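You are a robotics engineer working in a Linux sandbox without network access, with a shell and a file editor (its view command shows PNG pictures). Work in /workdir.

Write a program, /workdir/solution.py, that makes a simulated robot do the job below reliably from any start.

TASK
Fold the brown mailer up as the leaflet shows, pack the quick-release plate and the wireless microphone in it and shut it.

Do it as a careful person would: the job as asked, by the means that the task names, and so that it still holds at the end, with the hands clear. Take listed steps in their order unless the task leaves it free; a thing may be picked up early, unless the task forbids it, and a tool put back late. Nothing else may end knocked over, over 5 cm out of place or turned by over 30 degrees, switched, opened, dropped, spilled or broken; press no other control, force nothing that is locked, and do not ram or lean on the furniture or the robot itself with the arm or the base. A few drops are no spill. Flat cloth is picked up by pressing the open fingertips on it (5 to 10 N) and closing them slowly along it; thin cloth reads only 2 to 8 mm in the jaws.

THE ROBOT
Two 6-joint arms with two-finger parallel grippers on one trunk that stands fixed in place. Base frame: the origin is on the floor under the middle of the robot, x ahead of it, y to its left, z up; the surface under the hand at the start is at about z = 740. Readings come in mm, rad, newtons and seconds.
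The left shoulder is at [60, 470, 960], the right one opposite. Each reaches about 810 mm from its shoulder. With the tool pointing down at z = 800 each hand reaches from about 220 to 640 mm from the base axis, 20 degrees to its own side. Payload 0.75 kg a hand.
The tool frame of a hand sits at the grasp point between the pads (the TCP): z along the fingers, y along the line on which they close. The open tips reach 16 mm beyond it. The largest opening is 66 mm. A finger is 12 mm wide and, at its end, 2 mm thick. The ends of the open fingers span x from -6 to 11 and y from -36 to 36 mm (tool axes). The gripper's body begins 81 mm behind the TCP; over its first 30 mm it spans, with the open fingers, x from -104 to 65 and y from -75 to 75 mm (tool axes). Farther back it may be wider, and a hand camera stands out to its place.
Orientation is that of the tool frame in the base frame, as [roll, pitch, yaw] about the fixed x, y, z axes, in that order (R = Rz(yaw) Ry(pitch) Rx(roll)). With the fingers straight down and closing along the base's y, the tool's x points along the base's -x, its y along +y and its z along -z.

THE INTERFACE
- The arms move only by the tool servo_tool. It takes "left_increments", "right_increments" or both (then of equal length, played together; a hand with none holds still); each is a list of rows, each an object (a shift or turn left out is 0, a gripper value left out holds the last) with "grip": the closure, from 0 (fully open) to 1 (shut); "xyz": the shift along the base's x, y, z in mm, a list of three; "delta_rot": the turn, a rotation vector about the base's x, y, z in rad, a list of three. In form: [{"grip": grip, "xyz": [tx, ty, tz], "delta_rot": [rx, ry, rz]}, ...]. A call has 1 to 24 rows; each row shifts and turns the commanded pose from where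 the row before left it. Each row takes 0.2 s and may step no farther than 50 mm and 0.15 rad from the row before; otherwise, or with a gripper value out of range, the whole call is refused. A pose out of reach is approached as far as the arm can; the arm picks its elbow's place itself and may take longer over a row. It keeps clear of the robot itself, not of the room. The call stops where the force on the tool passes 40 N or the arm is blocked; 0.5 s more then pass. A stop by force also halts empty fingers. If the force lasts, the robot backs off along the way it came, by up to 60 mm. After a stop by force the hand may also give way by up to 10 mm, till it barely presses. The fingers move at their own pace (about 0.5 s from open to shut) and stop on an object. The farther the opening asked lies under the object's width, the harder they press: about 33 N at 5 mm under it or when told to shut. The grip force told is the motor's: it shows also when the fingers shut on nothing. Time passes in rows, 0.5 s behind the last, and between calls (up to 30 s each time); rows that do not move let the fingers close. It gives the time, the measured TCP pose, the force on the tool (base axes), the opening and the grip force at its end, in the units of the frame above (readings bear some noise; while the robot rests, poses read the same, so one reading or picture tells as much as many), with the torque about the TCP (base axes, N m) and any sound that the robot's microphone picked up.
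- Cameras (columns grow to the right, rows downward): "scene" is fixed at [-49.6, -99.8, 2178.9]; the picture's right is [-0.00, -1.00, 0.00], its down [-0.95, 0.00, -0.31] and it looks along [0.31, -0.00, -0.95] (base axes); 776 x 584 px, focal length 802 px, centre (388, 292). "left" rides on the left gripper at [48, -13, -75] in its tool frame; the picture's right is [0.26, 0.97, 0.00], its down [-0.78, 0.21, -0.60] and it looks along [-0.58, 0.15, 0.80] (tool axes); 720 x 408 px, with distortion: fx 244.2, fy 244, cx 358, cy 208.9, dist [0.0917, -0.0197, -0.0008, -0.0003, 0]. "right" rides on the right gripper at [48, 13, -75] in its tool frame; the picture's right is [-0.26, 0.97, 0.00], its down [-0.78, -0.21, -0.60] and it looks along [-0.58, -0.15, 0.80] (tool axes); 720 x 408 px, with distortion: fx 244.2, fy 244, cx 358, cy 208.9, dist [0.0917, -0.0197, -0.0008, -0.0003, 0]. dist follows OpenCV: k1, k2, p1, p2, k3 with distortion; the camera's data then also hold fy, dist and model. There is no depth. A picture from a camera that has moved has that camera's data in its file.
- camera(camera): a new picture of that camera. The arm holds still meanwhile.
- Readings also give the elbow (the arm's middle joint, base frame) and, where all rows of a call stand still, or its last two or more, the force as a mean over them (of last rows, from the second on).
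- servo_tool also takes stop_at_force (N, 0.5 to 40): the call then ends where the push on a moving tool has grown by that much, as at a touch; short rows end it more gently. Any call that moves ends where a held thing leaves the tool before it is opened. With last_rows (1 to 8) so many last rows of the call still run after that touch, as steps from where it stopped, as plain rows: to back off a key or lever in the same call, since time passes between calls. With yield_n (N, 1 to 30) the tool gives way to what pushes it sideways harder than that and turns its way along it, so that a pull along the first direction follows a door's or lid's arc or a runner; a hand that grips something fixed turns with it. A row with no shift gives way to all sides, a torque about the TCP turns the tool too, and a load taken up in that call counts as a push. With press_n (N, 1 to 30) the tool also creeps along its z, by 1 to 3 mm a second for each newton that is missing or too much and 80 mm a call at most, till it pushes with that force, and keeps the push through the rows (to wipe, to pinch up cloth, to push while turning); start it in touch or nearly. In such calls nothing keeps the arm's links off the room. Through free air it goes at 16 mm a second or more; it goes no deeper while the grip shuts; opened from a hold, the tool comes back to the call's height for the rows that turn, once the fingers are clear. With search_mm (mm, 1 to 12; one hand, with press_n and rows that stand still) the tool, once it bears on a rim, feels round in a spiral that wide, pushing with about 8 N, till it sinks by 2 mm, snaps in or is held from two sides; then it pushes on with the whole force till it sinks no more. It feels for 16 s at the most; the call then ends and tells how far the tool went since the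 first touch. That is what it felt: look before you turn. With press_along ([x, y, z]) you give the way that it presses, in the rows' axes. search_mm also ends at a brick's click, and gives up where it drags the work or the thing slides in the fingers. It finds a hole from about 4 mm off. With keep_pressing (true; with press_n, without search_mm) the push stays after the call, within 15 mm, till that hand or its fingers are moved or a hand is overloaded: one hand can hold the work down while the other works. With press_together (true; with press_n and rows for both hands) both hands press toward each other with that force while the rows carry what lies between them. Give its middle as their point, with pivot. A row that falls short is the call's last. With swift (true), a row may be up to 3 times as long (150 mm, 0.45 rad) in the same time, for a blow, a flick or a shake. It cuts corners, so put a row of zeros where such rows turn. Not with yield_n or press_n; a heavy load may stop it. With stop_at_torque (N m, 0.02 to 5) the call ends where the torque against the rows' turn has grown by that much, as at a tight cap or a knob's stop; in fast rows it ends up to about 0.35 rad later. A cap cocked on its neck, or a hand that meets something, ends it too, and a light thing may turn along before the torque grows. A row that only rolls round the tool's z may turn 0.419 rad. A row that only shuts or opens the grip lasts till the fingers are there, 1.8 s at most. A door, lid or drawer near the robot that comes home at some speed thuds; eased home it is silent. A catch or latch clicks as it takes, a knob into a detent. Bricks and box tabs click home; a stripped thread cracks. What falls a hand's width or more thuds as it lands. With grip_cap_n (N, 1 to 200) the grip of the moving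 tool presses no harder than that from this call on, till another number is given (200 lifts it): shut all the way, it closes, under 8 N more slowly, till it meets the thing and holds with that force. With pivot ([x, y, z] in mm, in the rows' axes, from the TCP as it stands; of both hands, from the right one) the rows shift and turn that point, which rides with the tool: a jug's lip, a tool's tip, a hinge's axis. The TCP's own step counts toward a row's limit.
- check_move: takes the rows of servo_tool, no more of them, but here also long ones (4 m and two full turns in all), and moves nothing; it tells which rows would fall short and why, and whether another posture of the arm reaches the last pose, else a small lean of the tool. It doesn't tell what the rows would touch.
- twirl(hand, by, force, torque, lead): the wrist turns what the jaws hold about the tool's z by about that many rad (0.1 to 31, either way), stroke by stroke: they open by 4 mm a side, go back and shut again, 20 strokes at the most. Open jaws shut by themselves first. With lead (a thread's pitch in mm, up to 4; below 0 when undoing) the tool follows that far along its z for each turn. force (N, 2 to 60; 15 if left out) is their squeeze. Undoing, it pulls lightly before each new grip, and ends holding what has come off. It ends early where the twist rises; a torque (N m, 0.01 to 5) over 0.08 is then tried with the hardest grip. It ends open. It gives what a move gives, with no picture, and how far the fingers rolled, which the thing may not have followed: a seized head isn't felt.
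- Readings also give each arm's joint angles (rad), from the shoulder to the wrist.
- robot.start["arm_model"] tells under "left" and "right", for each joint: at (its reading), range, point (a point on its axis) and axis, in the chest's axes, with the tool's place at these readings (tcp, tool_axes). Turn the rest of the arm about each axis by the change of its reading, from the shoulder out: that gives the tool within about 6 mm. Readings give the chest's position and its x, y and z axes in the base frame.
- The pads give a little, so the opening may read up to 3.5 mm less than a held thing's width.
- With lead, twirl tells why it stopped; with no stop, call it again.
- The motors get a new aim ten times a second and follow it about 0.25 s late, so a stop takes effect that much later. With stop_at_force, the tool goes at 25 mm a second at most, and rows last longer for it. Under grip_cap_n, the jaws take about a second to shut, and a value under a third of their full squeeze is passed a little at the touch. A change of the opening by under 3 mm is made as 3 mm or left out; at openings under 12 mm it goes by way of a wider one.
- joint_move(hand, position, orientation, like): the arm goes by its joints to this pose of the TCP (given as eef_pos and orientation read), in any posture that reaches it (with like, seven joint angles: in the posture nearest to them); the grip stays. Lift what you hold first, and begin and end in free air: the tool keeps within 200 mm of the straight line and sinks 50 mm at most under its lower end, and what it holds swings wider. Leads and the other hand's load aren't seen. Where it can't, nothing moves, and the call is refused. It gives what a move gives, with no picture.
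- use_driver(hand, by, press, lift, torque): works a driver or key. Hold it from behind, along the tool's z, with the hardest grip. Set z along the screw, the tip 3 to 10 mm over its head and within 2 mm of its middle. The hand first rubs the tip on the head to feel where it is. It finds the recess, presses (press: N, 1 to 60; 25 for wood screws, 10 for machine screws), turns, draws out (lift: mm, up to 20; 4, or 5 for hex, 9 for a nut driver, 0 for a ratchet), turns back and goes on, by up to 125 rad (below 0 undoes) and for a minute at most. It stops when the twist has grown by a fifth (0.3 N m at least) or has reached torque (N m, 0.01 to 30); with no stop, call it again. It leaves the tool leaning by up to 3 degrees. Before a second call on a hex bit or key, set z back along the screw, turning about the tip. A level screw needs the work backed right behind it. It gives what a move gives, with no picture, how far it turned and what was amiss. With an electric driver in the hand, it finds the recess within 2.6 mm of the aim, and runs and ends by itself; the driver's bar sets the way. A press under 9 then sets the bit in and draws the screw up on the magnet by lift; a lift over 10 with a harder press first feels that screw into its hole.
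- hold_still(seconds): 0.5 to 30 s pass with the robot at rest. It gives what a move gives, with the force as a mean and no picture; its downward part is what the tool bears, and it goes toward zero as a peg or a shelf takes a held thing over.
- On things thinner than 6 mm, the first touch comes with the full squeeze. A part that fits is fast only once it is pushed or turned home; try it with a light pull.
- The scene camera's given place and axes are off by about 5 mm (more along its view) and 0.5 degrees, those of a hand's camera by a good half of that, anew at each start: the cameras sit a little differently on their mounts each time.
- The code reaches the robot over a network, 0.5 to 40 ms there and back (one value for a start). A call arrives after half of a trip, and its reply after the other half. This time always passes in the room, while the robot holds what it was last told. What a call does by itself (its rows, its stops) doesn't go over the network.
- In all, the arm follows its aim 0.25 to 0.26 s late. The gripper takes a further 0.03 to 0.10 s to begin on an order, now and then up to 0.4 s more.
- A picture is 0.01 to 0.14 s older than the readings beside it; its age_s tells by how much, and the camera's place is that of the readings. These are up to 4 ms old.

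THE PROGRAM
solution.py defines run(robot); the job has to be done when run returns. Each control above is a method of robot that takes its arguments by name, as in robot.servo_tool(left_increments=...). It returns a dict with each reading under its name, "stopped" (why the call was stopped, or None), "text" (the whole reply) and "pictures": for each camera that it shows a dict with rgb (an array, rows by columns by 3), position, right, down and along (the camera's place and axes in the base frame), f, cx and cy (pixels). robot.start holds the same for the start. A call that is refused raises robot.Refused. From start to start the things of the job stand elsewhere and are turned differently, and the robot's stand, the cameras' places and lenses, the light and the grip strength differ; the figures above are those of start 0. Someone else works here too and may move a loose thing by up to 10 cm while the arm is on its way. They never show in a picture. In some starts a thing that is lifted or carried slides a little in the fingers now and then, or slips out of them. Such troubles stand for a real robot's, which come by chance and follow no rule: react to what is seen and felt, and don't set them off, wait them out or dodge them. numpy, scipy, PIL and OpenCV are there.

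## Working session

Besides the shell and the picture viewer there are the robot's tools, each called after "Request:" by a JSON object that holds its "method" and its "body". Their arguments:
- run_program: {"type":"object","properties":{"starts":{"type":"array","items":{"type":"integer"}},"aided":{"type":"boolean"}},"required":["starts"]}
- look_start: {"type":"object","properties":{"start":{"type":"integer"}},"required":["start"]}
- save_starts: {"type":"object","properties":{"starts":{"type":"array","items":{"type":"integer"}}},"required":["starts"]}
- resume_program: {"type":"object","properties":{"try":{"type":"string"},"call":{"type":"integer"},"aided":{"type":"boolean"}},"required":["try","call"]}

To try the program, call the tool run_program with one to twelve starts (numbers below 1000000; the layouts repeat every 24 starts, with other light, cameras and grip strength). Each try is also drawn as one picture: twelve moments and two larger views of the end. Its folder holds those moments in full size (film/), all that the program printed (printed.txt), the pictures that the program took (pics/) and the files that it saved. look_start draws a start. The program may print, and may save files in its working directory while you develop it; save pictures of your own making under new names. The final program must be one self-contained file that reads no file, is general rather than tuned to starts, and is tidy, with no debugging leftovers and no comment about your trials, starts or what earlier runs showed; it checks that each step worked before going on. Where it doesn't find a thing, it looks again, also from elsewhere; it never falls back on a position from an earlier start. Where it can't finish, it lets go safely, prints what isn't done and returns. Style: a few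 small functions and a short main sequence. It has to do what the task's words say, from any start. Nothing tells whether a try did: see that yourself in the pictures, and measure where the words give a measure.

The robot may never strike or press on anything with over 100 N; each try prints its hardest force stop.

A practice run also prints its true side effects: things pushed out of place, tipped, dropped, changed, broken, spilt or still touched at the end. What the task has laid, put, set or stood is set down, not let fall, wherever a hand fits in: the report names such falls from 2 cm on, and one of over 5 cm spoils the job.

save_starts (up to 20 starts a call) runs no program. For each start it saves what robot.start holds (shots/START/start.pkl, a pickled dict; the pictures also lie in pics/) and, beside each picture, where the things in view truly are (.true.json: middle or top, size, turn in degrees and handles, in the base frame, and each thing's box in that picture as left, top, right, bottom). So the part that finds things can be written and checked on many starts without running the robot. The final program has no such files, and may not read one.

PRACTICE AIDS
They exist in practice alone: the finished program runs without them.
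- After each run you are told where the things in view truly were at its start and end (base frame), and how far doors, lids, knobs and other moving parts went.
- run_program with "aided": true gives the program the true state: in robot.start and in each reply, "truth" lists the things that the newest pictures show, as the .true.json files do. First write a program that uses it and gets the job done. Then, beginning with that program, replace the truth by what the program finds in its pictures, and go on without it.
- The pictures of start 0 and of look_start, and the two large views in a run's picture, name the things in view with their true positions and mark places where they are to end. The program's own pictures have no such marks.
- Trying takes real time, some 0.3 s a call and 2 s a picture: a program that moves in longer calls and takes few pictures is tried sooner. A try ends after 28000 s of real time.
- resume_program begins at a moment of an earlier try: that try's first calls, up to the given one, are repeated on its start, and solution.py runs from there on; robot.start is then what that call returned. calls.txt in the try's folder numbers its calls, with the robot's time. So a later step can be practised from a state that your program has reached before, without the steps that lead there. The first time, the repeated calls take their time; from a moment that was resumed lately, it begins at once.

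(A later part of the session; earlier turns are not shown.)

```bash
cd /workdir && sed -n 301,600p src/e_steps.py; cat src/f_main.py; cat mk.sh; cat dev/hook.py
```

```text
    rig.heard = ""
    for _ in range(3):
        go(on_side(80, 20, 0, 21), on_rim(20, 10), *[on_rim(20)] * 3, step=5, squeeze=4)
        if not 6 < rig.width(hand) < 14:
            raise Snag("the side has not rolled over")
        go(on_rim(19, 0, 8), *(on_rim(z, 0, 12) for z in (18, 17, 14, 11)), cap=8)
        go(*[on_rim(14, 0, 10, 0)] * 3, cap=200)
        u = 92 + SIDE[hand] * rig.offset(hand)[1]
        go(on_rim(14, lean=0), on_rim(14, 33, lean=0), on_rim(82, 33, lean=0), step=20, squeeze=8)
        if rig.heard.count("click") < 2:
            go(*(on_rim(z, 0, press, 0, u) for z, press in ((82, 0), (82, 0), (69, 0), (68, 24), (68, 24), (69, 0), (82, 0))), step=5)
        if rig.heard.count("click") >= 2:
            return
        go(on_side(66, 82, 0, 44), on_side(67, 45, 0, 40, 5), on_side(69, 21, 0, 33, 2))
    raise Snag("the tabs do not click home")


def roll_first_side(rig, box, hand):
    helper = other(hand)
    hold_floor(rig, box, helper, 15)
    raise_side(rig, box, hand)
    free_floor(rig, box, helper, 15)
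    clamp_ears(rig, box, helper)
    roll_over(rig, box, hand)
    seat_tabs(rig, box, hand)
    free_ears(rig, box, helper)
    rig.rest(hand)


def roll_second_side(rig, box, hand):
    helper = other(hand)
    rig.enter(box.paths(helper, on_rim(110, 33, lean=0), on_rim(14, lean=0)))
    rig.move(box.paths(helper, on_rim(16, 33, lean=0)), step=16)
    rig.pinch(box.paths(helper, on_rim(16, lean=0)))
    rig.move(box.paths(helper, on_rim(14, 0, 10, 0)))
    raise_side(rig, box, hand)
    box.pose[1] += rig.offset(helper)[1]
    roll_over(rig, box, hand)
    seat_tabs(rig, box, hand)
    rig.move(box.paths(helper, on_rim(14, lean=0), on_rim(14, 33, lean=0), on_rim(100, 33, lean=0)), step=20, squeeze=8)
    rig.rest()


def lock_side(rig, box, hand):
    """Rolls up one side until its tabs are heard to lock."""
    for _ in range(3):
        locked = attempt(rig, roll_second_side if box.folds[other(hand) + " top"] else roll_first_side, box, hand)
        if locked:
            box.folds.update({"front": 89, "back": 88, hand + " front ear": 90, hand + " back ear": 90, hand + " top": 80, hand + " inner": 100})
        if look(rig, box, {hand + " outer": 90}) < 15 and locked:
            return
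    raise Snag("the side does not lock")


# ---------------------------------------------------------------- the items

def over(z, lean, gap, u=0):
    """A grasp across an item's width, with the hand's camera toward its v."""
    return Aim((u, -4, z), leaning(*lean) @ turn(Z, 180), gap)


def parking_spot(hand):
    return np.array([400, 430 * SIDE[hand], SIDE[hand] - np.pi / 2])


def grasp_lean(rig, hand, item):
    """Turns the item's frame the way that suits the wrist and returns the least lean that brings it within reach."""
    easiest = SIDE[hand] * 1.83 - np.pi / 2
    item.pose[2] = easiest + wrap(item.pose[2] - easiest, np.pi)
    for lean in sorted(product(range(-15, 16, 3), range(-32, 41, 6)), key=lambda lean: 3 * abs(lean[0]) + abs(lean[1] - 4)):
        pose = item.paths(hand, over(5, lean, JAWS))[hand][0]
        if np.linalg.norm(pose.place - WRIST * pose.axes[:, 2] - rig.arms[hand].points[1]) < 580:
            return lean
    raise Snag(item.name + " is out of reach")


def peer(rig, hand, item, lean):
    """Looks at an item from both sides and from close by, and leaves the open hand over it."""
    above, close, grasp = item.paths(hand, *(over(z, lean, JAWS) for z in (105, 60, 5)))[hand]
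    aside = 45 * unit(np.cross(Z, grasp.place - rig.arms[hand].points[1]))
    spots = [above._replace(place=above.place + aside), above._replace(place=above.place - aside), close]
    rig.enter({hand: spots + [grasp]})
    views = []
    for spot in spots:
        rig.move({hand: [spot]}, step=30)
        views.append(View(rig, hand))
    fit(views, item, 8, 0.1)
    if min(agreement(view, item) for view in views) < 0.62:
        item.misses.append(item.pose.copy())
        raise Snag(item.name + " is not where it was")


def holds(rig, hand):
    return rig.reply[hand + "_finger_force"] > 4 and 41 < rig.width(hand) < 54


def carry(rig, hand, paths, step):
    rig.move(paths, step)
    if not holds(rig, hand):
        raise Snag("the item is not in the fingers")


def pick_up(rig, hand, item):
    """Takes an item and brings it, just off the table, to the parking spot. Returns the lean of the grasp."""
    roll, nod = grasp_lean(rig, hand, item)
    peer(rig, hand, item, (roll, nod))
    rig.move(item.paths(hand, over(45, (roll, nod), JAWS), over(5, (roll, nod), JAWS)), step=16)
    if rig.offset(hand)[2] > 6:
        raise Snag("a finger has landed on " + item.name)
    carry(rig, hand, item.paths(hand, *(over(z, (roll, nod), 33) for z in (5, 5, 5, 19))), 12)
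    for k in (0, 2, 1):
        item.pose[k] = parking_spot(hand)[k]
        carry(rig, hand, item.paths(hand, over(19, (0, nod), 33)), 20)
    return 0, nod


def set_down(rig, hand, item, lean):
    carry(rig, hand, item.paths(hand, *[over(5, lean, 33)] * 2, pose=parking_spot(hand)), 12)
    rig.move(item.paths(hand, *(over(z, lean, JAWS) for z in (5, 5, 70)), pose=parking_spot(hand)))
    rig.rest(hand)


def park(rig, box, hand, item):
    set_down(rig, hand, item, pick_up(rig, hand, item))


def pack(rig, box, hand, item):
    """Lays an item on the floor of the box, on the hand's side, and sees that it lies there."""
    def at(*stages, gap=33):
        return box.paths(hand, *(over(z, lean, gap, u) for u, z in stages))
    if np.linalg.norm((item.pose - parking_spot(hand))[:2]) > 60:
        park(rig, box, hand, item)
    lean = pick_up(rig, hand, item)
    try:
        carry(rig, hand, at((240, 19), (190, 95), (34, 95)), 30)
        carry(rig, hand, at((34, 30), (34, 8), (34, 8)), 12)
        if rig.offset(hand)[2] > 8:
            raise Snag(item.name + " catches on the box")
    except Snag:
        if holds(rig, hand):
            carry(rig, hand, at((abs(rig.arms[hand].goal.place[1] - box.pose[1]), 95), (190, 95), (240, 19)), 30)
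            set_down(rig, hand, item, lean)
        raise
    rig.move(at((34, 8), (34, 8), (34, 90), gap=rig.width(hand) + 6), step=20)
    rig.move(at((34, 100), (34, 100), gap=JAWS))
    view = View(rig, hand)
    rig.move(at((200, 130), gap=JAWS), step=25)
    rig.rest(hand)
    item.pose[:] = *placed(box.pose, (-34 * SIDE[hand], 0)), box.pose[2]
    fit([view], item, 5, 0.06)
    if agreement(view, item) < 0.5:
        raise Snag(item.name + " is not to be seen in the box")


def shift_item(rig, box, action, items, hand):
    """Parks or packs the hand's item, and looks for it anew whenever it gets away."""
    item = items[hand]
    for _ in range(5):
        if attempt(rig, action, box, hand, item):
            return
        locate(tour(rig, SURVEY), item, [items[other(hand)].pose, *item.misses[1:]])
        if action is pack:
            look(rig, box, {})
            if np.all(np.abs((item.pose - box.pose)[:2]) < (45, 75)):
                return
    raise Snag(item.name + " keeps getting away")


# ---------------------------------------------------------------- the lid

def upward(angle):
    """The direction along a lid that leans this far forward from upright."""
    return cos(angle) * Z - sin(angle) * Y


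def on_lid(box, u, along, forward=0):
    """A point on the lid, were it tipped forward by so much more, and the lid's lean from upright."""
    back = box.folds["back"]
    lean = back + box.folds["lid"] - 90 + forward
    return np.array([u, 61.5 + 63 * cos(back), 1.5 + 63 * sin(back)]) + along * upward(lean), lean


def bend_flaps(rig, box, hands, pinch, start, angle, rest):
    """Pinches flaps that stand at `start`, bends them to `angle` and lets them go at `rest`."""
    start *= start > 12
    bend = [pinch(a, 0, 4) for a in np.linspace(start, angle, 8)[1:]]
    rig.enter(box.paths(hands, backed(pinch(start, 30), 90), pinch(start), *bend))
    rig.move(box.paths(hands, pinch(start, 30)), step=16)
    rig.pinch(box.paths(hands, pinch(start)))
    rig.move(box.paths(hands, *bend))
    rig.move(box.paths(hands, *map(pinch, np.linspace(angle, rest + 5, 4)[1:]), pinch(rest, 24), backed(pinch(rest, 24), 70)))
    rig.rest(hands)


def fold_tuck(rig, box):
    """Pinches the tuck flap from the side and bends it forward past square."""
    def pinch(angle, gap=0, press=0):
        hinge, lean = on_lid(box, 35, 119.8, press)
        along = upward(lean + angle)
        return Aim(hinge + 22 * along, tool_axes(-cos(62) * along - sin(62) * X, -upward(lean + angle + 90)), gap, 0, -press * Z)
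    bend_flaps(rig, box, "right", pinch, box.folds["tuck"], 112, 54)


def fold_wings(rig, box):
    """Pinches the lid's wings and bends them forward."""
    def pinch(angle, gap=0, _=0):
        hinge, lean = on_lid(box, 87.2, 78)
        along, face = cos(angle) * X + sin(angle) * upward(lean + 90), cos(angle) * upward(lean + 90) - sin(angle) * X
        return Aim(hinge + 14 * along, tool_axes(-along, face), gap)
    hands = [hand for hand in HANDS if box.folds[hand + " wing"] < 33]
    bend_flaps(rig, box, hands, pinch, min(box.folds[hand + " wing"] for hand in HANDS), 88, 45)


def lower_lid(rig, box):
    """Straddles the lid's edges, pushes the wings in and leads them into the box, drawing the box nearer meanwhile."""
    def astride(lid, u, ahead, gap, slant, down=0, fore=0):
        front = upward(lid + 90)
        tip = np.array([87.2 + u, 62, 64.5]) + 85 * upward(lid) + ahead * front
        return Aim(tip, tool_axes(sin(slant) * front - cos(slant) * X, cos(slant) * front + sin(slant) * X), gap, 1, fore * front - down * upward(lid))

    def go(*stages, **pace):
        rig.move(box.paths(HANDS, *(astride(*stage) for stage in stages)), **pace)
    rig.enter(box.paths(HANDS, astride(0, 110, 50, 38, 0), astride(0, -8, 29, 33, 12), astride(60, -7, 28, 33, 22)))
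    go((0, 75, 14, 38, 5), (0, 36, 16, 38, 8), step=20)
    go((0, 24, 22, 38, 8), (0, 12, 28, 36, 10), (0, 0, 30, 35, 10), (0, -8, 29, 33, 12, 3), step=6, squeeze=4)
    go((10, -8, 29, 33, 14, 7, 3), (25, -8, 29, 33, 17, 6, 4), step=6)
    start = box.pose[0]
    for part, stage in ((0.3, (40, -8, 29, 33, 20, 2, 4)), (0.6, (50, -8, 29, 33, 20, 1, 4)), (1, (60, -7, 28, 33, 22, 0, 4))):
        box.pose[0] = blend(start, SHUTTING_X, part)
        go(stage, step=6)
    go((60, 5, 27, 33, 24, 0, 4), step=4)
    go((60, 30, 22, 33, 24), (50, 70, 10, 33, 24))
    rig.rest()
    box.pose[0] -= 10


def lead_tuck(rig, box):
    """With the left hand behind the box, leads the tuck flap in behind the front wall."""
    def stop(off, u=0, push=0):
        return Aim((u, 69 + off, 38 + u / 2), turn(Y, 52) @ tool_axes(-Z, X) @ turn(Y, -20), 36, 0, -push * Y)

    def on_tuck(lid, tuck, push=0, down=0, off=0, along=36):
        tip = np.array([0, 62, 64.5]) + 119.8 * upward(lid) + along * upward(lid + tuck) + (2 + off) * upward(lid + tuck - 90)
        return Aim(tip, turn(X, 40) @ tool_axes(-Z, Y), 42, -1, push * upward(lid + tuck + 90) + down * upward(lid + tuck))

    def both(left, right):
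        return {**box.paths("left", *left), **box.paths("right", *right)}
    lid, tuck = box.folds["lid"], box.folds["tuck"]
    rig.enter(both([stop(25, 130), stop(0)], [on_tuck(lid, tuck, off=50), on_tuck(lid, tuck), on_tuck(60, 112)]))
    rig.move(both([stop(15), stop(0)], [on_tuck(lid, tuck, off=20), on_tuck(lid, tuck, off=8)]), step=16)
    rig.move(both([stop(0, push=push) for push in (0, 0, 1, 2)],
                  [on_tuck(lid, tuck), on_tuck(44, 75, 2), on_tuck(50, 95, 4), on_tuck(56, 112, 5, 1)]), step=5)
    rig.move(both([stop(0, push=2)] * 3, [on_tuck(62, 112, 5, 3), on_tuck(69, 109, 5, 5, along=34), on_tuck(73, 105, 3, 6, along=30)]), step=4)
    rig.move(both([stop(0), stop(25)], [backed(on_tuck(73, 105, along=30), distance) for distance in (12, 60)]), step=8)
    rig.move(both([stop(25, 130)], [on_top(60, off=30)]), step=20)
    rig.rest("left")


def on_top(lid, press=0, off=0):
    return Aim(np.array([0, 62, 66 + off]) + 98 * upward(lid), turn(X, 30) @ tool_axes(-Z, Y), 0, 0, -press * Z)


def shut_lid(rig, box):
    """Leads the tuck flap in, unless it is in already, and presses the lid home."""
    if box.folds["lid"] < 65 or box.folds["tuck"] < 80:
        lead_tuck(rig, box)
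    else:
        rig.enter(box.paths("right", on_top(60, off=30), on_top(90)))
    rig.move(box.paths("right", on_top(68), on_top(80, 10), on_top(90, 14), on_top(91, 18)), step=5)
    rig.move(box.paths("right", on_top(90), on_top(90, off=80)), step=10)
    rig.rest("right")


# ---------------------------------------------------------------- the job

def both_sides(name, angle):
    return {f"{hand} {name}": angle for hand in HANDS}


def steps(items):
    """The job as rows of what is to be done, the function that does it and its further arguments."""
    return [("find the things", survey, items),
            *((f"set {items[hand].name} aside", shift_item, park, items, hand) for hand in HANDS),
            ("lay the blank straight", line_up),
            *((f"raise the {wall} wall", raise_wall, wall) for wall in ("back", "front")),
            *((f"fold in the {hand} ears", fold, partial(fold_ears, hand=hand), {f"{hand} {wall} ear": 85 for wall in WALLS})
              for hand in ("right", "left")),
            ("lift the inner walls", fold, pry_inner_walls, both_sides("inner", 22)),
            *((f"roll up and lock the {hand} side", lock_side, hand) for hand in ("right", "left")),
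            *((f"pack {items[hand].name}", shift_item, pack, items, hand) for hand in HANDS),
            ("fold the tuck flap", fold, fold_tuck, {"tuck": 53}),
            ("fold the lid's wings", fold, fold_wings, both_sides("wing", 42)),
            ("lead the wings into the box", fold, lower_lid, {"lid": 34, **both_sides("wing", 86)}),
            ("shut the lid", fold, shut_lid, {"lid": 91, "tuck": 88}, 5)]


def run(robot):
    rig, (box, items) = Rig(robot), make_things()
    todo = steps(items)
    try:
        while todo:
            _, step, *arguments = todo[0]
            step(rig, box, *arguments)
            todo.pop(0)
    except (Snag, robot.Refused) as trouble:
        rig.withdraw()
        print(f"Stopped: {trouble}. Not done: {'; '.join(row[0] for row in todo)}.")
    else:
        print("The mailer is folded, packed and shut.")
# usage: mk.sh STOP [CK] [WATCH steps]
(cat src/[a-f]_*.py dev/tru.py dev/hook.py; echo "FALLBACK=${FB:-True}; STOP='$1'; CK='$2'; WATCH='$3'.split()") > solution.py; python3 -c "import solution"
import pickle,copy,traceback,time
class Spy:
    def __init__(s,robot): s.robot=robot; s.n=0; s.start=robot.start; s.Refused=robot.Refused; s.T={}; s.pic=0; s.t=0
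    def __getattr__(s,k):
        def g(**a):
            s.n+=1; r=getattr(s.robot,k)(**a); s.t=r.get('time',s.t)
            if k=='camera': s.T.update({t['name']:t for t in r.get('truth',[])}); s.pic+=1
            else: s.T={}if k=='servo_tool' else s.T
            if r.get('stopped') or r.get('heard'): log('   !',s.n,(r.get('stopped') or '')[:70],r.get('heard') or '')
            return r
        return g
LOG=open('log.txt','w'); REC=[]; TOUCH=[]; ST=dict(G=np.zeros(3),step='')
def log(*a): print(*a,file=LOG,flush=True)
def state(rig): return dict(errors={h:a.errors.copy() for h,a in rig.arms.items()},rise={h:a.rise for h,a in rig.arms.items()},post=rig.post.errors.copy(),certainty=rig.certainty)
_View=View
class View(_View):
    def __init__(s,rig,camera):
        super().__init__(rig,camera); s.rec=dict(camera=camera,q={h:a.q for h,a in rig.arms.items()},pic=rig.robot.pic)
def record(kind,views,thing,**k):
    REC.append(dict(kind=kind,step=ST['step'],views=[v.rec for v in views],name=thing.name,pose=thing.pose.copy(),folds=dict(thing.folds),T=dict(RIG.robot.T),G=ST['G'].copy(),**state(RIG),**k)); pickle.dump(REC,open('rec.pkl','wb'))
_track=track
def track(views,box,*a,**k):
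    record('track',views,box,args=copy.deepcopy(a)); t=time.process_time(); r=_track(views,box,*a,**k); t=time.process_time()-t; T=RIG.robot.T; p=true_pose(T) if T else None
    if p is None: log('  look %.2f'%r,box.pose.round(2),fstr(box.folds)); return r
    F=true_folds(T); g=gauged(ST['G'],p); b=T.get('brown mailer',{})
    log('  look %.2f %.1fs'%(r,t),'at (%.0f %.0f %.1f)'%(*p[:2],np.degrees(p[2])),'tilt%s'%b['tilt'] if b.get('tilt') else '','err',perr(box.pose,g),fstr(F,box.folds))
    if FALLBACK:
        if np.abs([*(box.pose-g)[:2],150*wrap((box.pose-g)[2])]).max()>(4 if ST.get('cal') else 10): box.pose[:]=g; log('   pose from truth')
        for n,v in F.items():
            if abs(box.folds[n]-v)>8: box.folds[n]=v
    return r
_calibrate=calibrate
def calibrate(rig,views,blank):
    record('cal',views,blank); t=time.process_time(); r=_calibrate(rig,views,blank); p=true_pose(rig.robot.T) if rig.robot.T else None
    if p is not None: ST['G']=gauge(blank.pose,p)
    ST['cal']=len(views)>15; log('  cal',len(r),'/',len(views),'gauge',perr(ST['G'],NONE),'%.0fs'%(time.process_time()-t)); return r
def item_err(item):
    t=RIG.robot.T.get(item.name[4:].replace('micro','wireless micro'))
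    return 'at %s err '%t['centre']+perr(item.pose,gauged(ST['G'],np.r_[t['centre'][:2],np.radians(t['yaw'])]),np.pi) if t else ''
_locate=locate
def locate(views,item,*a):
    record('locate',views,item,args=copy.deepcopy(a)); r=_locate(views,item,*a); log('  locate',item.name[4:9],'%.2f'%r,item_err(item)); item_fallback(item); return r
def item_fallback(item):
    t=RIG.robot.T.get(item.name[4:].replace('micro','wireless micro'))
    if t and FALLBACK:
        p=gauged(ST['G'],np.r_[t['centre'][:2],np.radians(t['yaw'])])
        if np.linalg.norm((p-item.pose)[:2])>8: item.pose[:2]=p[:2]; item.pose[2]+=wrap(p[2]-item.pose[2],np.pi); log('   item from truth')
_fit=fit
def fit(views,thing,*a):
    if sys._getframe(1).f_code.co_name in('peer','pack'): record(sys._getframe(1).f_code.co_name,views,thing)
    return _fit(views,thing,*a)
_agreement=agreement
def agreement(view,item):
    r=_agreement(view,item); ST.setdefault('ag',[]).append('%.2f'%r); return r
def logged(f):
    def g(rig,*a):
        try: return f(rig,*a)
        finally:
            item=[x for x in a if isinstance(x,Thing)][-1]; ag=ST.pop('ag',[])
            if ag: log('  '+f.__name__,*ag,item_err(item))
    g.__name__=f.__name__; return g
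peer=logged(peer); pack=logged(pack)
_attempt=attempt
def attempt(rig,action,*a):
    def g(rig,*a):
        try: return action(rig,*a)
        except Snag as e: log('  SNAG',getattr(action,'__name__','')  ,str(e)[:90]); raise
    return _attempt(rig,g,*a)
_touch=Rig.touch
def touch(s,paths):
    b={h:s.arms[h].rise for h in paths}; _touch(s,paths); TOUCH.append((ST['step'],{h:(s.reading(h),paths[h][-1].place[2]) for h in paths})); pickle.dump(TOUCH,open('touch.pkl','wb')); log('   touch',*['%.1f(%+.1f)'%(s.arms[h].rise,s.arms[h].rise-b[h]) for h in paths])
Rig.touch=touch
_move=Rig.move
def move(s,paths,*a,depth=1,**k):
    if ST['step'] in WATCH and 'split' in WATCH and depth==1 and sys._getframe(1).f_code.co_name not in('enter','rest','touch','peer'):
        for poses in zip(*paths.values()): move(s,{h:[p] for h,p in zip(paths,poses)},*a,depth=2,**k)
        return
    try: return _move(s,paths,*a,**k)
    finally:
        f=sys._getframe(depth)
        if f.f_code.co_name in('go','carry'): f=f.f_back
        w=f.f_code.co_name
        if w not in('enter','rest','touch','peer'):
            extra=''
            if ST['step'] in WATCH:
                r=s.robot.camera(camera='scene'); T=s.robot.T; b=T.get('brown mailer',{}); extra=f"{b.get('centre')} {b.get('yaw')} {b.get('tilt') or ''} "+fstr(true_folds(T))
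            log('    .',s.robot.n,w,*[f"{h[0]}{np.round(s.offset(h)).astype(int).tolist()}{'w%.1f'%s.width(h) if abs(s.width(h)-s.arms[h].goal.gap)>1 or w=='pinch' else ''}".replace(' ','') for h in paths],extra)
import sys
Rig.move=move
def run(robot):
    global RIG
    box,items=make_things(); spy=Spy(robot); first=0
    if CK:
        def gap(c):
            n=pickle.load(open('/workdir/runs/'+c,'rb'))['n']; L=[l.split() for l in open('/workdir/runs/'+c.split('/')[0]+'/log.txt') if l[0] in '#E']
            return min(abs(float(l[-1])-robot.start['time']) for l in L if int(l[-3])==n)
        ck=min(CK.split(','),key=gap); log('from',ck,gap(ck)); D=pickle.load(open('/workdir/runs/'+ck,'rb')); spy.start=D['start']; RIG=rig=Rig(spy); rig.reply=robot.start; spy.n=D['n']; ST.update(D['ST']); first=D['i']+1; rig.certainty=D['certainty']; rig.post.errors=D['post']
        for h,a in rig.arms.items(): a.__dict__.update(D['arms'][h]); a.goal=Pose(*a.goal)
        for t,(p,f) in zip([box,*items.values()],D['things']): t.pose[:]=p; t.folds.update(f)
    else: RIG=rig=Rig(spy)
    start=dict(spy.start,pictures={c:dict(p,rgb=None) for c,p in spy.start['pictures'].items()}); pickle.dump(start,open('start.pkl','wb'))
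    for i,(name,(_,step,*args)) in enumerate(zip('survey parkL parkR line back front earsR earsL inner lockR lockL packL packR tuck wings lower shut'.split(),steps(items))):
        if i<first: continue
        ST['step']=name; log('#',name,'call',spy.n,'t',spy.t)
        try: step(rig,box,*args)
        except Exception as e: log('FAIL',name,traceback.format_exc() if not isinstance(e,Snag) else e); print('FAIL',name,str(e)[:80]); rig.withdraw(); spy.camera(camera='scene'); log(fstr(true_folds(spy.T))); return
        pickle.dump(dict(start=start,n=spy.n,i=i,ST=ST,certainty=rig.certainty,post=rig.post.errors,arms={h:dict(a.__dict__,goal=tuple(a.goal)) for h,a in rig.arms.items()},things=[(t.pose,t.folds) for t in [box,*items.values()]]),open(name+'.pkl','wb'))
        if name in STOP.split(): break
    log('END call',spy.n,'t',spy.t)
```

```bash
cd /workdir && FB=False sh mk.sh "" && timeout 550 python3 smoke.py 0 1 2>&1 | tail -5
```

```text
   ! 465  click, click
   ! 475  click, click
   ! 482  click, click
END call 493 t 370
calls 370
```

Request:
{"method": "run_program", "body": {"starts": [57,61,68,48,49,50,51,54,55,56,58,59], "aided": true}}

```text
start 57: the program ran to its end; ended at 680 s after 464 calls; force stops 0; side effects: none; picture: runs/071_start57/film.png
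truly, at the start (base frame, mm): brown mailer middle [364.0, -14.0, 741.0], turned -54.0 degrees; quick-release plate middle [484.0, 354.0, 748.0], turned -145.0 degrees; brown mailer inside top [367.0, -12.0, 743.0], turned -54.0 degrees; wireless microphone middle [557.0, -251.0, 749.0], turned -14.0 degrees; brown mailer left back ear middle [367.0, 139.0, 741.0], turned to 0.0 degrees (shut 90.0, open 0.0); brown mailer left lid wing middle [450.0, 183.0, 741.0], turned to 0.0 degrees (shut 90.0, open 0.0); brown mailer left wall top middle [268.0, 120.0, 741.0], turned to 0.0 degrees (shut 90.0, open 0.0); brown mailer left inner wall middle [248.0, 148.0, 741.0], turned to 0.0 degrees (shut 90.0, open 0.0); brown mailer left outer wall middle [288.0, 91.0, 741.0], turned to 0.0 degrees (shut 90.0, open 0.0); brown mailer back wall middle [439.0, 40.0, 741.0], turned to -0.0 degrees (shut 90.0, open 0.0); brown mailer lid middle [514.0, 93.0, 741.0], turned to -0.0 degrees (shut 90.0, open 0.0); brown mailer left front ear middle [218.0, 32.0, 741.0], turned to -0.0 degrees (shut 90.0, open 0.0); brown mailer tuck flap middle [585.0, 144.0, 741.0], turned to -0.0 degrees (shut 90.0, open 0.0); brown mailer front wall middle [288.0, -68.0, 741.0], turned to 0.0 degrees (shut 90.0, open 0.0); brown mailer right lid wing middle [579.0, 4.0, 741.0], turned to 0.0 degrees (shut 90.0, open 0.0); brown mailer right back ear middle [509.0, -60.0, 741.0], turned to 0.0 degrees (shut 90.0, open 0.0)
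truly, at the end (base frame, mm): brown mailer middle [436.0, 31.0, 742.0], turned -95.0 degrees; quick-release plate middle [390.0, 432.0, 748.0], turned 148.0 degrees; brown mailer inside top [440.0, 31.0, 743.0], turned -95.0 degrees; wireless microphone middle [389.0, -427.0, 749.0], turned 32.0 degrees; brown mailer left inner wall middle [452.0, 230.0, 742.0], turned to 0.0 degrees (shut 90.0, open 0.0); brown mailer left front ear middle [352.0, 139.0, 768.0], turned to 76.9 degrees (shut 90.0, open 0.0); brown mailer left wall top middle [449.0, 196.0, 742.0], turned to 0.4 degrees (shut 90.0, open 0.0); brown mailer right inner wall middle [420.0, -167.0, 742.0], turned to 0.1 degrees (shut 90.0, open 0.0); brown mailer left outer wall middle [446.0, 161.0, 742.0], turned to 0.1 degrees (shut 90.0, open 0.0); brown mailer right wall top middle [423.0, -133.0, 742.0], turned to 0.0 degrees (shut 90.0, open 0.0); brown mailer right front ear middle [335.0, -81.0, 752.0], turned to 22.9 degrees (shut 90.0, open 0.0); brown mailer right outer wall middle [426.0, -98.0, 742.0], turned to 0.1 degrees (shut 90.0, open 0.0); brown mailer left back ear middle [523.0, 147.0, 767.0], turned to 1.6 degrees (shut 90.0, open 0.0); brown mailer right back ear middle [504.0, -97.0, 767.0], turned to 1.6 degrees (shut 90.0, open 0.0); brown mailer left lid wing middle [577.0, 131.0, 843.0], turned to 0.3 degrees (shut 90.0, open 0.0); brown mailer front wall middle [343.0, 39.0, 742.0], turned to -0.0 degrees (shut 90.0, open 0.0)
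truly, parts that move: brown mailer left back ear turns from 90 (shut) to 0 (open) degrees: 0 at the start, -16.4 to 86.5 on the way, 1.6 at the end; brown mailer left lid wing turns from 90 (shut) to 0 (open) degrees: 0 at the start, 0 to 0.4 on the way, 0.3 at the end; brown mailer left wall top turns from 90 (shut) to 0 (open) degrees: 0 at the start, 0 to 1.1 on the way, 0.4 at the end; brown mailer left inner wall turns from 90 (shut) to 0 (open) degrees: 0 at the start, 0 to 0 on the way, 0 at the end; brown mailer left outer wall turns from 90 (shut) to 0 (open) degrees: 0 at the start, -0.1 to 0.9 on the way, 0.1 at the end; brown mailer back wall turns from 90 (shut) to 0 (open) degrees: -0 at the start, -0.1 to 138.2 on the way, 55.2 at the end; brown mailer lid turns from 90 (shut) to 0 (open) degrees: -0 at the start, -0.6 to 0.1 on the way, -0.5 at the end; brown mailer left front ear turns from 90 (shut) to 0 (open) degrees: -0 at the start, -0 to 136.3 on the way, 76.9 at the end
FAIL front the wall does not stay up

start 61: the program ran to its end; ended at 463 s after 329 calls; force stops 0; side effects: none; picture: runs/071_start61/film.png
truly, at the start (base frame, mm): brown mailer middle [287.0, -17.0, 741.0], turned -85.0 degrees; quick-release plate middle [507.0, 217.0, 748.0], turned 1.0 degrees; brown mailer inside top [291.0, -17.0, 743.0], turned -85.0 degrees; wireless microphone middle [451.0, -298.0, 749.0], turned 132.0 degrees; brown mailer right inner wall middle [305.0, -215.0, 741.0], turned to 0.0 degrees (shut 90.0, open 0.0); brown mailer right wall top middle [302.0, -181.0, 741.0], turned to 0.0 degrees (shut 90.0, open 0.0); brown mailer right back ear middle [389.0, -131.0, 741.0], turned to 0.0 degrees (shut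 90.0, open 0.0); brown mailer right outer wall middle [298.0, -146.0, 741.0], turned to 0.0 degrees (shut 90.0, open 0.0); brown mailer left back ear middle [367.0, 113.0, 741.0], turned to 0.0 degrees (shut 90.0, open 0.0); brown mailer left outer wall middle [275.0, 113.0, 741.0], turned to 0.0 degrees (shut 90.0, open 0.0); brown mailer left wall top middle [272.0, 147.0, 741.0], turned to 0.0 degrees (shut 90.0, open 0.0); brown mailer left inner wall middle [269.0, 181.0, 741.0], turned to 0.0 degrees (shut 90.0, open 0.0); brown mailer right lid wing middle [481.0, -110.0, 741.0], turned to 0.0 degrees (shut 90.0, open 0.0); brown mailer left lid wing middle [461.0, 110.0, 741.0], turned to 0.0 degrees (shut 90.0, open 0.0); brown mailer left front ear middle [184.0, 97.0, 741.0], turned to -0.0 degrees (shut 90.0, open 0.0); brown mailer back wall middle [380.0, -9.0, 741.0], turned to -0.0 degrees (shut 90.0, open 0.0)
truly, at the end (base frame, mm): brown mailer middle [312.0, 42.0, 742.0], turned -92.0 degrees; quick-release plate middle [388.0, 432.0, 748.0], turned -33.0 degrees; brown mailer inside top [316.0, 42.0, 743.0], turned -92.0 degrees; wireless microphone middle [393.0, -430.0, 749.0], turned -147.0 degrees; brown mailer left inner wall middle [320.0, 241.0, 742.0], turned to 0.1 degrees (shut 90.0, open 0.0); brown mailer left wall top middle [319.0, 207.0, 742.0], turned to 0.1 degrees (shut 90.0, open 0.0); brown mailer left outer wall middle [317.0, 172.0, 742.0], turned to 0.0 degrees (shut 90.0, open 0.0); brown mailer right inner wall middle [303.0, -157.0, 742.0], turned to 0.2 degrees (shut 90.0, open 0.0); brown mailer left front ear middle [225.0, 168.0, 742.0], turned to 0.2 degrees (shut 90.0, open 0.0); brown mailer left back ear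 middle [408.0, 141.0, 768.0], turned to 74.4 degrees (shut 90.0, open 0.0); brown mailer right wall top middle [305.0, -122.0, 742.0], turned to -0.1 degrees (shut 90.0, open 0.0); brown mailer right outer wall middle [306.0, -88.0, 742.0], turned to 0.0 degrees (shut 90.0, open 0.0); brown mailer left lid wing middle [502.0, 145.0, 742.0], turned to 0.2 degrees (shut 90.0, open 0.0); brown mailer right back ear middle [398.0, -82.0, 752.0], turned to 23.1 degrees (shut 90.0, open 0.0); brown mailer right front ear middle [215.0, -76.0, 742.0], turned to 0.8 degrees (shut 90.0, open 0.0); brown mailer right lid wing middle [492.0, -76.0, 742.0], turned to 0.8 degrees (shut 90.0, open 0.0)
truly, parts that move: brown mailer right inner wall turns from 90 (shut) to 0 (open) degrees: 0 at the start, 0 to 0.4 on the way, 0.2 at the end; brown mailer right wall top turns from 90 (shut) to 0 (open) degrees: 0 at the start, -0.3 to 0.8 on the way, -0.1 at the end; brown mailer right back ear turns from 90 (shut) to 0 (open) degrees: 0 at the start, 0 to 50.1 on the way, 23.1 at the end; brown mailer right outer wall turns from 90 (shut) to 0 (open) degrees: 0 at the start, -0.1 to 0.3 on the way, 0 at the end; brown mailer left back ear turns from 90 (shut) to 0 (open) degrees: 0 at the start, 0 to 137.6 on the way, 74.4 at the end; brown mailer left outer wall turns from 90 (shut) to 0 (open) degrees: 0 at the start, -0.1 to 0.1 on the way, 0 at the end; brown mailer left wall top turns from 90 (shut) to 0 (open) degrees: 0 at the start, 0 to 0.8 on the way, 0.1 at the end; brown mailer left inner wall turns from 90 (shut) to 0 (open) degrees: 0 at the start, 0 to 0.1 on the way, 0.1 at the end
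FAIL back the wall does not stay up

start 68: the program ran to its end; ended at 595 s after 424 calls; force stops 0; side effects: none; picture: runs/071_start68/film.png
truly, at the start (base frame, mm): brown mailer middle [373.0, -49.0, 741.0], turned 161.0 degrees; quick-release plate middle [310.0, 246.0, 748.0], turned -78.0 degrees; brown mailer inside top [371.0, -53.0, 743.0], turned 161.0 degrees; wireless microphone middle [484.0, -358.0, 749.0], turned 75.0 degrees; brown mailer right front ear middle [287.0, 77.0, 741.0], turned to -0.0 degrees (shut 90.0, open 0.0); brown mailer front wall middle [403.0, 38.0, 741.0], turned to 0.0 degrees (shut 90.0, open 0.0); brown mailer lid middle [313.0, -224.0, 741.0], turned to -0.0 degrees (shut 90.0, open 0.0); brown mailer back wall middle [342.0, -137.0, 741.0], turned to -0.0 degrees (shut 90.0, open 0.0); brown mailer left lid wing middle [417.0, -261.0, 741.0], turned to 0.0 degrees (shut 90.0, open 0.0); brown mailer left back ear middle [459.0, -176.0, 741.0], turned to 0.0 degrees (shut 90.0, open 0.0); brown mailer right outer wall middle [250.0, -7.0, 741.0], turned to 0.0 degrees (shut 90.0, open 0.0); brown mailer right wall top middle [217.0, 4.0, 741.0], turned to 0.0 degrees (shut 90.0, open 0.0); brown mailer tuck flap middle [284.0, -307.0, 741.0], turned to -0.0 degrees (shut 90.0, open 0.0); brown mailer right inner wall middle [184.0, 15.0, 741.0], turned to 0.0 degrees (shut 90.0, open 0.0); brown mailer right lid wing middle [208.0, -189.0, 741.0], turned to 0.0 degrees (shut 90.0, open 0.0); brown mailer left outer wall middle [496.0, -91.0, 741.0], turned to 0.0 degrees (shut 90.0, open 0.0)
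truly, at the end (base frame, mm): brown mailer middle [311.0, -10.0, 741.0], turned -84.0 degrees; quick-release plate middle [396.0, 428.0, 748.0], turned 147.0 degrees; brown mailer inside top [315.0, -9.0, 743.0], turned -84.0 degrees; wireless microphone middle [399.0, -432.0, 749.0], turned 33.0 degrees; brown mailer right inner wall middle [331.0, -208.0, 742.0], turned to 0.1 degrees (shut 90.0, open 0.0); brown mailer left inner wall middle [291.0, 189.0, 742.0], turned to 0.3 degrees (shut 90.0, open 0.0); brown mailer right wall top middle [328.0, -174.0, 742.0], turned to -0.0 degrees (shut 90.0, open 0.0); brown mailer left wall top middle [295.0, 154.0, 742.0], turned to -0.3 degrees (shut 90.0, open 0.0); brown mailer right outer wall middle [324.0, -139.0, 742.0], turned to 0.0 degrees (shut 90.0, open 0.0); brown mailer right front ear middle [232.0, -141.0, 742.0], turned to 0.2 degrees (shut 90.0, open 0.0); brown mailer left outer wall middle [298.0, 120.0, 742.0], turned to 0.0 degrees (shut 90.0, open 0.0); brown mailer left back ear middle [390.0, 119.0, 753.0], turned to 23.9 degrees (shut 90.0, open 0.0); brown mailer right back ear middle [413.0, -103.0, 768.0], turned to 73.5 degrees (shut 90.0, open 0.0); brown mailer left front ear middle [208.0, 103.0, 742.0], turned to 0.2 degrees (shut 90.0, open 0.0); brown mailer left lid wing middle [485.0, 119.0, 742.0], turned to 0.3 degrees (shut 90.0, open 0.0); brown mailer right lid wing middle [507.0, -101.0, 742.0], turned to 0.2 degrees (shut 90.0, open 0.0)
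truly, parts that move: brown mailer right front ear turns from 90 (shut) to 0 (open) degrees: -0 at the start, -0 to 0.2 on the way, 0.2 at the end; brown mailer front wall turns from 90 (shut) to 0 (open) degrees: 0 at the start, 0 to 0.2 on the way, 0.2 at the end; brown mailer lid turns from 90 (shut) to 0 (open) degrees: -0 at the start, -0 to -0 on the way, -0 at the end; brown mailer back wall turns from 90 (shut) to 0 (open) degrees: -0 at the start, -0 to -0 on the way, 0 at the end; brown mailer left lid wing turns from 90 (shut) to 0 (open) degrees: 0 at the start, 0 to 0.3 on the way, 0.3 at the end; brown mailer left back ear turns from 90 (shut) to 0 (open) degrees: 0 at the start, 0 to 50.4 on the way, 23.9 at the end; brown mailer right outer wall turns from 90 (shut) to 0 (open) degrees: 0 at the start, 0 to 0.1 on the way, 0 at the end; brown mailer right wall top turns from 90 (shut) to 0 (open) degrees: 0 at the start, -0.3 to 0 on the way, -0 at the end
Backing off: a finger has landed on the quick-release plate
FAIL back the wall does not stay up

start 48: the program ran to its end; ended at 962 s after 553 calls; force stops 0; side effects: none; picture: runs/071_start48/film.png
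truly, at the start (base frame, mm): brown mailer middle [332.0, -108.0, 741.0], turned -110.0 degrees; quick-release plate middle [480.0, 315.0, 748.0], turned 138.0 degrees; brown mailer inside top [336.0, -109.0, 743.0], turned -110.0 degrees; wireless microphone middle [400.0, -347.0, 749.0], turned 119.0 degrees; brown mailer left wall top middle [390.0, 47.0, 741.0], turned to 0.0 degrees (shut 90.0, open 0.0); brown mailer left outer wall middle [378.0, 14.0, 741.0], turned to 0.0 degrees (shut 90.0, open 0.0); brown mailer left inner wall middle [402.0, 79.0, 741.0], turned to 0.0 degrees (shut 90.0, open 0.0); brown mailer left front ear middle [289.0, 39.0, 741.0], turned to -0.0 degrees (shut 90.0, open 0.0); brown mailer left back ear middle [461.0, -25.0, 741.0], turned to 0.0 degrees (shut 90.0, open 0.0); brown mailer right back ear middle [376.0, -254.0, 741.0], turned to 0.0 degrees (shut 90.0, open 0.0); brown mailer right outer wall middle [287.0, -230.0, 741.0], turned to 0.0 degrees (shut 90.0, open 0.0); brown mailer right wall top middle [275.0, -262.0, 741.0], turned to 0.0 degrees (shut 90.0, open 0.0); brown mailer front wall middle [245.0, -76.0, 741.0], turned to 0.0 degrees (shut 90.0, open 0.0); brown mailer back wall middle [420.0, -140.0, 741.0], turned to -0.0 degrees (shut 90.0, open 0.0); brown mailer right inner wall middle [263.0, -295.0, 741.0], turned to 0.0 degrees (shut 90.0, open 0.0); brown mailer right lid wing middle [468.0, -276.0, 741.0], turned to 0.0 degrees (shut 90.0, open 0.0)
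truly, at the end (base frame, mm): brown mailer left wall top middle [358.0, 102.0, 805.0], turned to 80.0 degrees (shut 90.0, open 0.0); brown mailer left outer wall middle [358.0, 105.0, 773.0], turned to 89.6 degrees (shut 90.0, open 0.0); brown mailer right wall top middle [358.0, -89.0, 805.0], turned to 78.9 degrees (shut 90.0, open 0.0); brown mailer left inner wall middle [358.0, 98.0, 775.0], turned to 99.2 degrees (shut 90.0, open 0.0); brown mailer left lid wing middle [358.0, 94.0, 779.0], turned to 89.1 degrees (shut 90.0, open 0.0); brown mailer right outer wall middle [358.0, -92.0, 773.0], turned to 89.7 degrees (shut 90.0, open 0.0); brown mailer right inner wall middle [358.0, -85.0, 775.0], turned to 100.4 degrees (shut 90.0, open 0.0); brown mailer lid middle [358.0, 6.0, 802.0], turned to 91.2 degrees (shut 90.0, open 0.0); brown mailer front wall middle [296.0, 6.0, 773.0], turned to 89.2 degrees (shut 90.0, open 0.0); brown mailer tuck flap middle [299.0, 6.0, 772.0], turned to 88.4 degrees (shut 90.0, open 0.0); brown mailer back wall middle [419.0, 6.0, 773.0], turned to 91.0 degrees (shut 90.0, open 0.0); leaflet middle [728.0, -425.0, 873.0], turned -100.0 degrees
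truly, parts that move: brown mailer left wall top turns from 90 (shut) to 0 (open) degrees: 0 at the start, -0.1 to 98.1 on the way, 80 at the end; brown mailer left outer wall turns from 90 (shut) to 0 (open) degrees: 0 at the start, -0.1 to 90.4 on the way, 89.6 at the end; brown mailer left inner wall turns from 90 (shut) to 0 (open) degrees: 0 at the start, 0 to 109.5 on the way, 99.2 at the end; brown mailer left front ear turns from 90 (shut) to 0 (open) degrees: -0 at the start, -16.1 to 170.3 on the way, 89.5 at the end; brown mailer left back ear turns from 90 (shut) to 0 (open) degrees: 0 at the start, -17.4 to 165 on the way, 89.5 at the end; brown mailer right back ear turns from 90 (shut) to 0 (open) degrees: 0 at the start, -16.4 to 166.4 on the way, 89.6 at the end; brown mailer right outer wall turns from 90 (shut) to 0 (open) degrees: 0 at the start, -0.1 to 92.3 on the way, 89.7 at the end; brown mailer right wall top turns from 90 (shut) to 0 (open) degrees: 0 at the start, 0 to 91.8 on the way, 78.9 at the end
Backing off: right hand out of reach, approached as far as the arm can
Backing off: right hand out of reach, approached as far as the arm can
FAIL shut the card does not stay folded

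start 49: the program ran to its end; ended at 650 s after 445 calls; force stops 0; side effects: none; picture: runs/071_start49/film.png
truly, at the start (base frame, mm): brown mailer middle [294.0, -19.0, 741.0], turned -104.0 degrees; quick-release plate middle [388.0, 267.0, 748.0], turned -168.0 degrees; brown mailer inside top [298.0, -20.0, 743.0], turned -104.0 degrees; wireless microphone middle [448.0, -438.0, 749.0], turned 165.0 degrees; brown mailer left outer wall middle [325.0, 107.0, 741.0], turned to 0.0 degrees (shut 90.0, open 0.0); brown mailer left wall top middle [333.0, 141.0, 741.0], turned to 0.0 degrees (shut 90.0, open 0.0); brown mailer left back ear middle [412.0, 78.0, 741.0], turned to 0.0 degrees (shut 90.0, open 0.0); brown mailer left inner wall middle [341.0, 174.0, 741.0], turned to 0.0 degrees (shut 90.0, open 0.0); brown mailer left front ear middle [234.0, 121.0, 741.0], turned to -0.0 degrees (shut 90.0, open 0.0); brown mailer back wall middle [385.0, -41.0, 741.0], turned to -0.0 degrees (shut 90.0, open 0.0); brown mailer front wall middle [204.0, 2.0, 741.0], turned to 0.0 degrees (shut 90.0, open 0.0); brown mailer left lid wing middle [500.0, 44.0, 741.0], turned to 0.0 degrees (shut 90.0, open 0.0); brown mailer lid middle [473.0, -63.0, 741.0], turned to -0.0 degrees (shut 90.0, open 0.0); brown mailer right outer wall middle [264.0, -146.0, 741.0], turned to 0.0 degrees (shut 90.0, open 0.0); brown mailer right wall top middle [255.0, -180.0, 741.0], turned to 0.0 degrees (shut 90.0, open 0.0); brown mailer right back ear middle [354.0, -160.0, 741.0], turned to 0.0 degrees (shut 90.0, open 0.0)
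truly, at the end (base frame, mm): brown mailer middle [436.0, -25.0, 742.0], turned -86.0 degrees; quick-release plate middle [388.0, 433.0, 748.0], turned 147.0 degrees; brown mailer inside top [440.0, -25.0, 743.0], turned -86.0 degrees; wireless microphone middle [396.0, -427.0, 749.0], turned -147.0 degrees; brown mailer right inner wall middle [451.0, -224.0, 742.0], turned to 0.1 degrees (shut 90.0, open 0.0); brown mailer left inner wall middle [421.0, 173.0, 742.0], turned to 0.2 degrees (shut 90.0, open 0.0); brown mailer right wall top middle [448.0, -190.0, 742.0], turned to 0.3 degrees (shut 90.0, open 0.0); brown mailer right front ear middle [352.0, -133.0, 768.0], turned to 76.5 degrees (shut 90.0, open 0.0); brown mailer right outer wall middle [446.0, -155.0, 742.0], turned to 0.2 degrees (shut 90.0, open 0.0); brown mailer left wall top middle [424.0, 139.0, 742.0], turned to -0.2 degrees (shut 90.0, open 0.0); brown mailer left front ear middle [336.0, 88.0, 752.0], turned to 23.3 degrees (shut 90.0, open 0.0); brown mailer left outer wall middle [426.0, 105.0, 742.0], turned to 0.0 degrees (shut 90.0, open 0.0); brown mailer right back ear middle [523.0, -141.0, 767.0], turned to 0.8 degrees (shut 90.0, open 0.0); leaflet middle [635.0, -442.0, 873.0], turned -87.0 degrees; brown mailer left back ear middle [504.0, 103.0, 767.0], turned to 2.7 degrees (shut 90.0, open 0.0); brown mailer right lid wing middle [574.0, -126.0, 844.0], turned to 0.7 degrees (shut 90.0, open 0.0)
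truly, parts that move: brown mailer left outer wall turns from 90 (shut) to 0 (open) degrees: 0 at the start, -0.2 to 0.2 on the way, 0 at the end; brown mailer left wall top turns from 90 (shut) to 0 (open) degrees: 0 at the start, -0.2 to 0.5 on the way, -0.2 at the end; brown mailer left back ear turns from 90 (shut) to 0 (open) degrees: 0 at the start, -17.2 to 98.2 on the way, 2.7 at the end; brown mailer left inner wall turns from 90 (shut) to 0 (open) degrees: 0 at the start, 0 to 0.4 on the way, 0.2 at the end; brown mailer left front ear turns from 90 (shut) to 0 (open) degrees: -0 at the start, -0 to 49.2 on the way, 23.3 at the end; brown mailer back wall turns from 90 (shut) to 0 (open) degrees: -0 at the start, -0.3 to 139.5 on the way, 56.2 at the end; brown mailer front wall turns from 90 (shut) to 0 (open) degrees: 0 at the start, -0.1 to 0.9 on the way, -0 at the end; brown mailer left lid wing turns from 90 (shut) to 0 (open) degrees: 0 at the start, 0 to 0.2 on the way, 0.1 at the end
FAIL front the wall does not stay up

start 50: the program ran to its end; ended at 961 s after 552 calls; force stops 0; side effects: none; picture: runs/071_start50/film.png
truly, at the start (base frame, mm): brown mailer middle [321.0, -17.0, 741.0], turned -107.0 degrees; quick-release plate middle [441.0, 317.0, 748.0], turned -82.0 degrees; brown mailer inside top [325.0, -18.0, 743.0], turned -107.0 degrees; wireless microphone middle [457.0, -281.0, 749.0], turned 89.0 degrees; brown mailer right outer wall middle [282.0, -141.0, 741.0], turned to 0.0 degrees (shut 90.0, open 0.0); brown mailer right wall top middle [272.0, -174.0, 741.0], turned to 0.0 degrees (shut 90.0, open 0.0); brown mailer right back ear middle [372.0, -161.0, 741.0], turned to 0.0 degrees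 (shut 90.0, open 0.0); brown mailer right inner wall middle [261.0, -207.0, 741.0], turned to 0.0 degrees (shut 90.0, open 0.0); brown mailer left front ear middle [271.0, 128.0, 741.0], turned to -0.0 degrees (shut 90.0, open 0.0); brown mailer left outer wall middle [360.0, 107.0, 741.0], turned to 0.0 degrees (shut 90.0, open 0.0); brown mailer right front ear middle [197.0, -106.0, 741.0], turned to -0.0 degrees (shut 90.0, open 0.0); brown mailer left wall top middle [371.0, 141.0, 741.0], turned to 0.0 degrees (shut 90.0, open 0.0); brown mailer front wall middle [233.0, 11.0, 741.0], turned to 0.0 degrees (shut 90.0, open 0.0); brown mailer left inner wall middle [381.0, 173.0, 741.0], turned to 0.0 degrees (shut 90.0, open 0.0); brown mailer right lid wing middle [465.0, -178.0, 741.0], turned to 0.0 degrees (shut 90.0, open 0.0); brown mailer back wall middle [410.0, -45.0, 741.0], turned to -0.0 degrees (shut 90.0, open 0.0)
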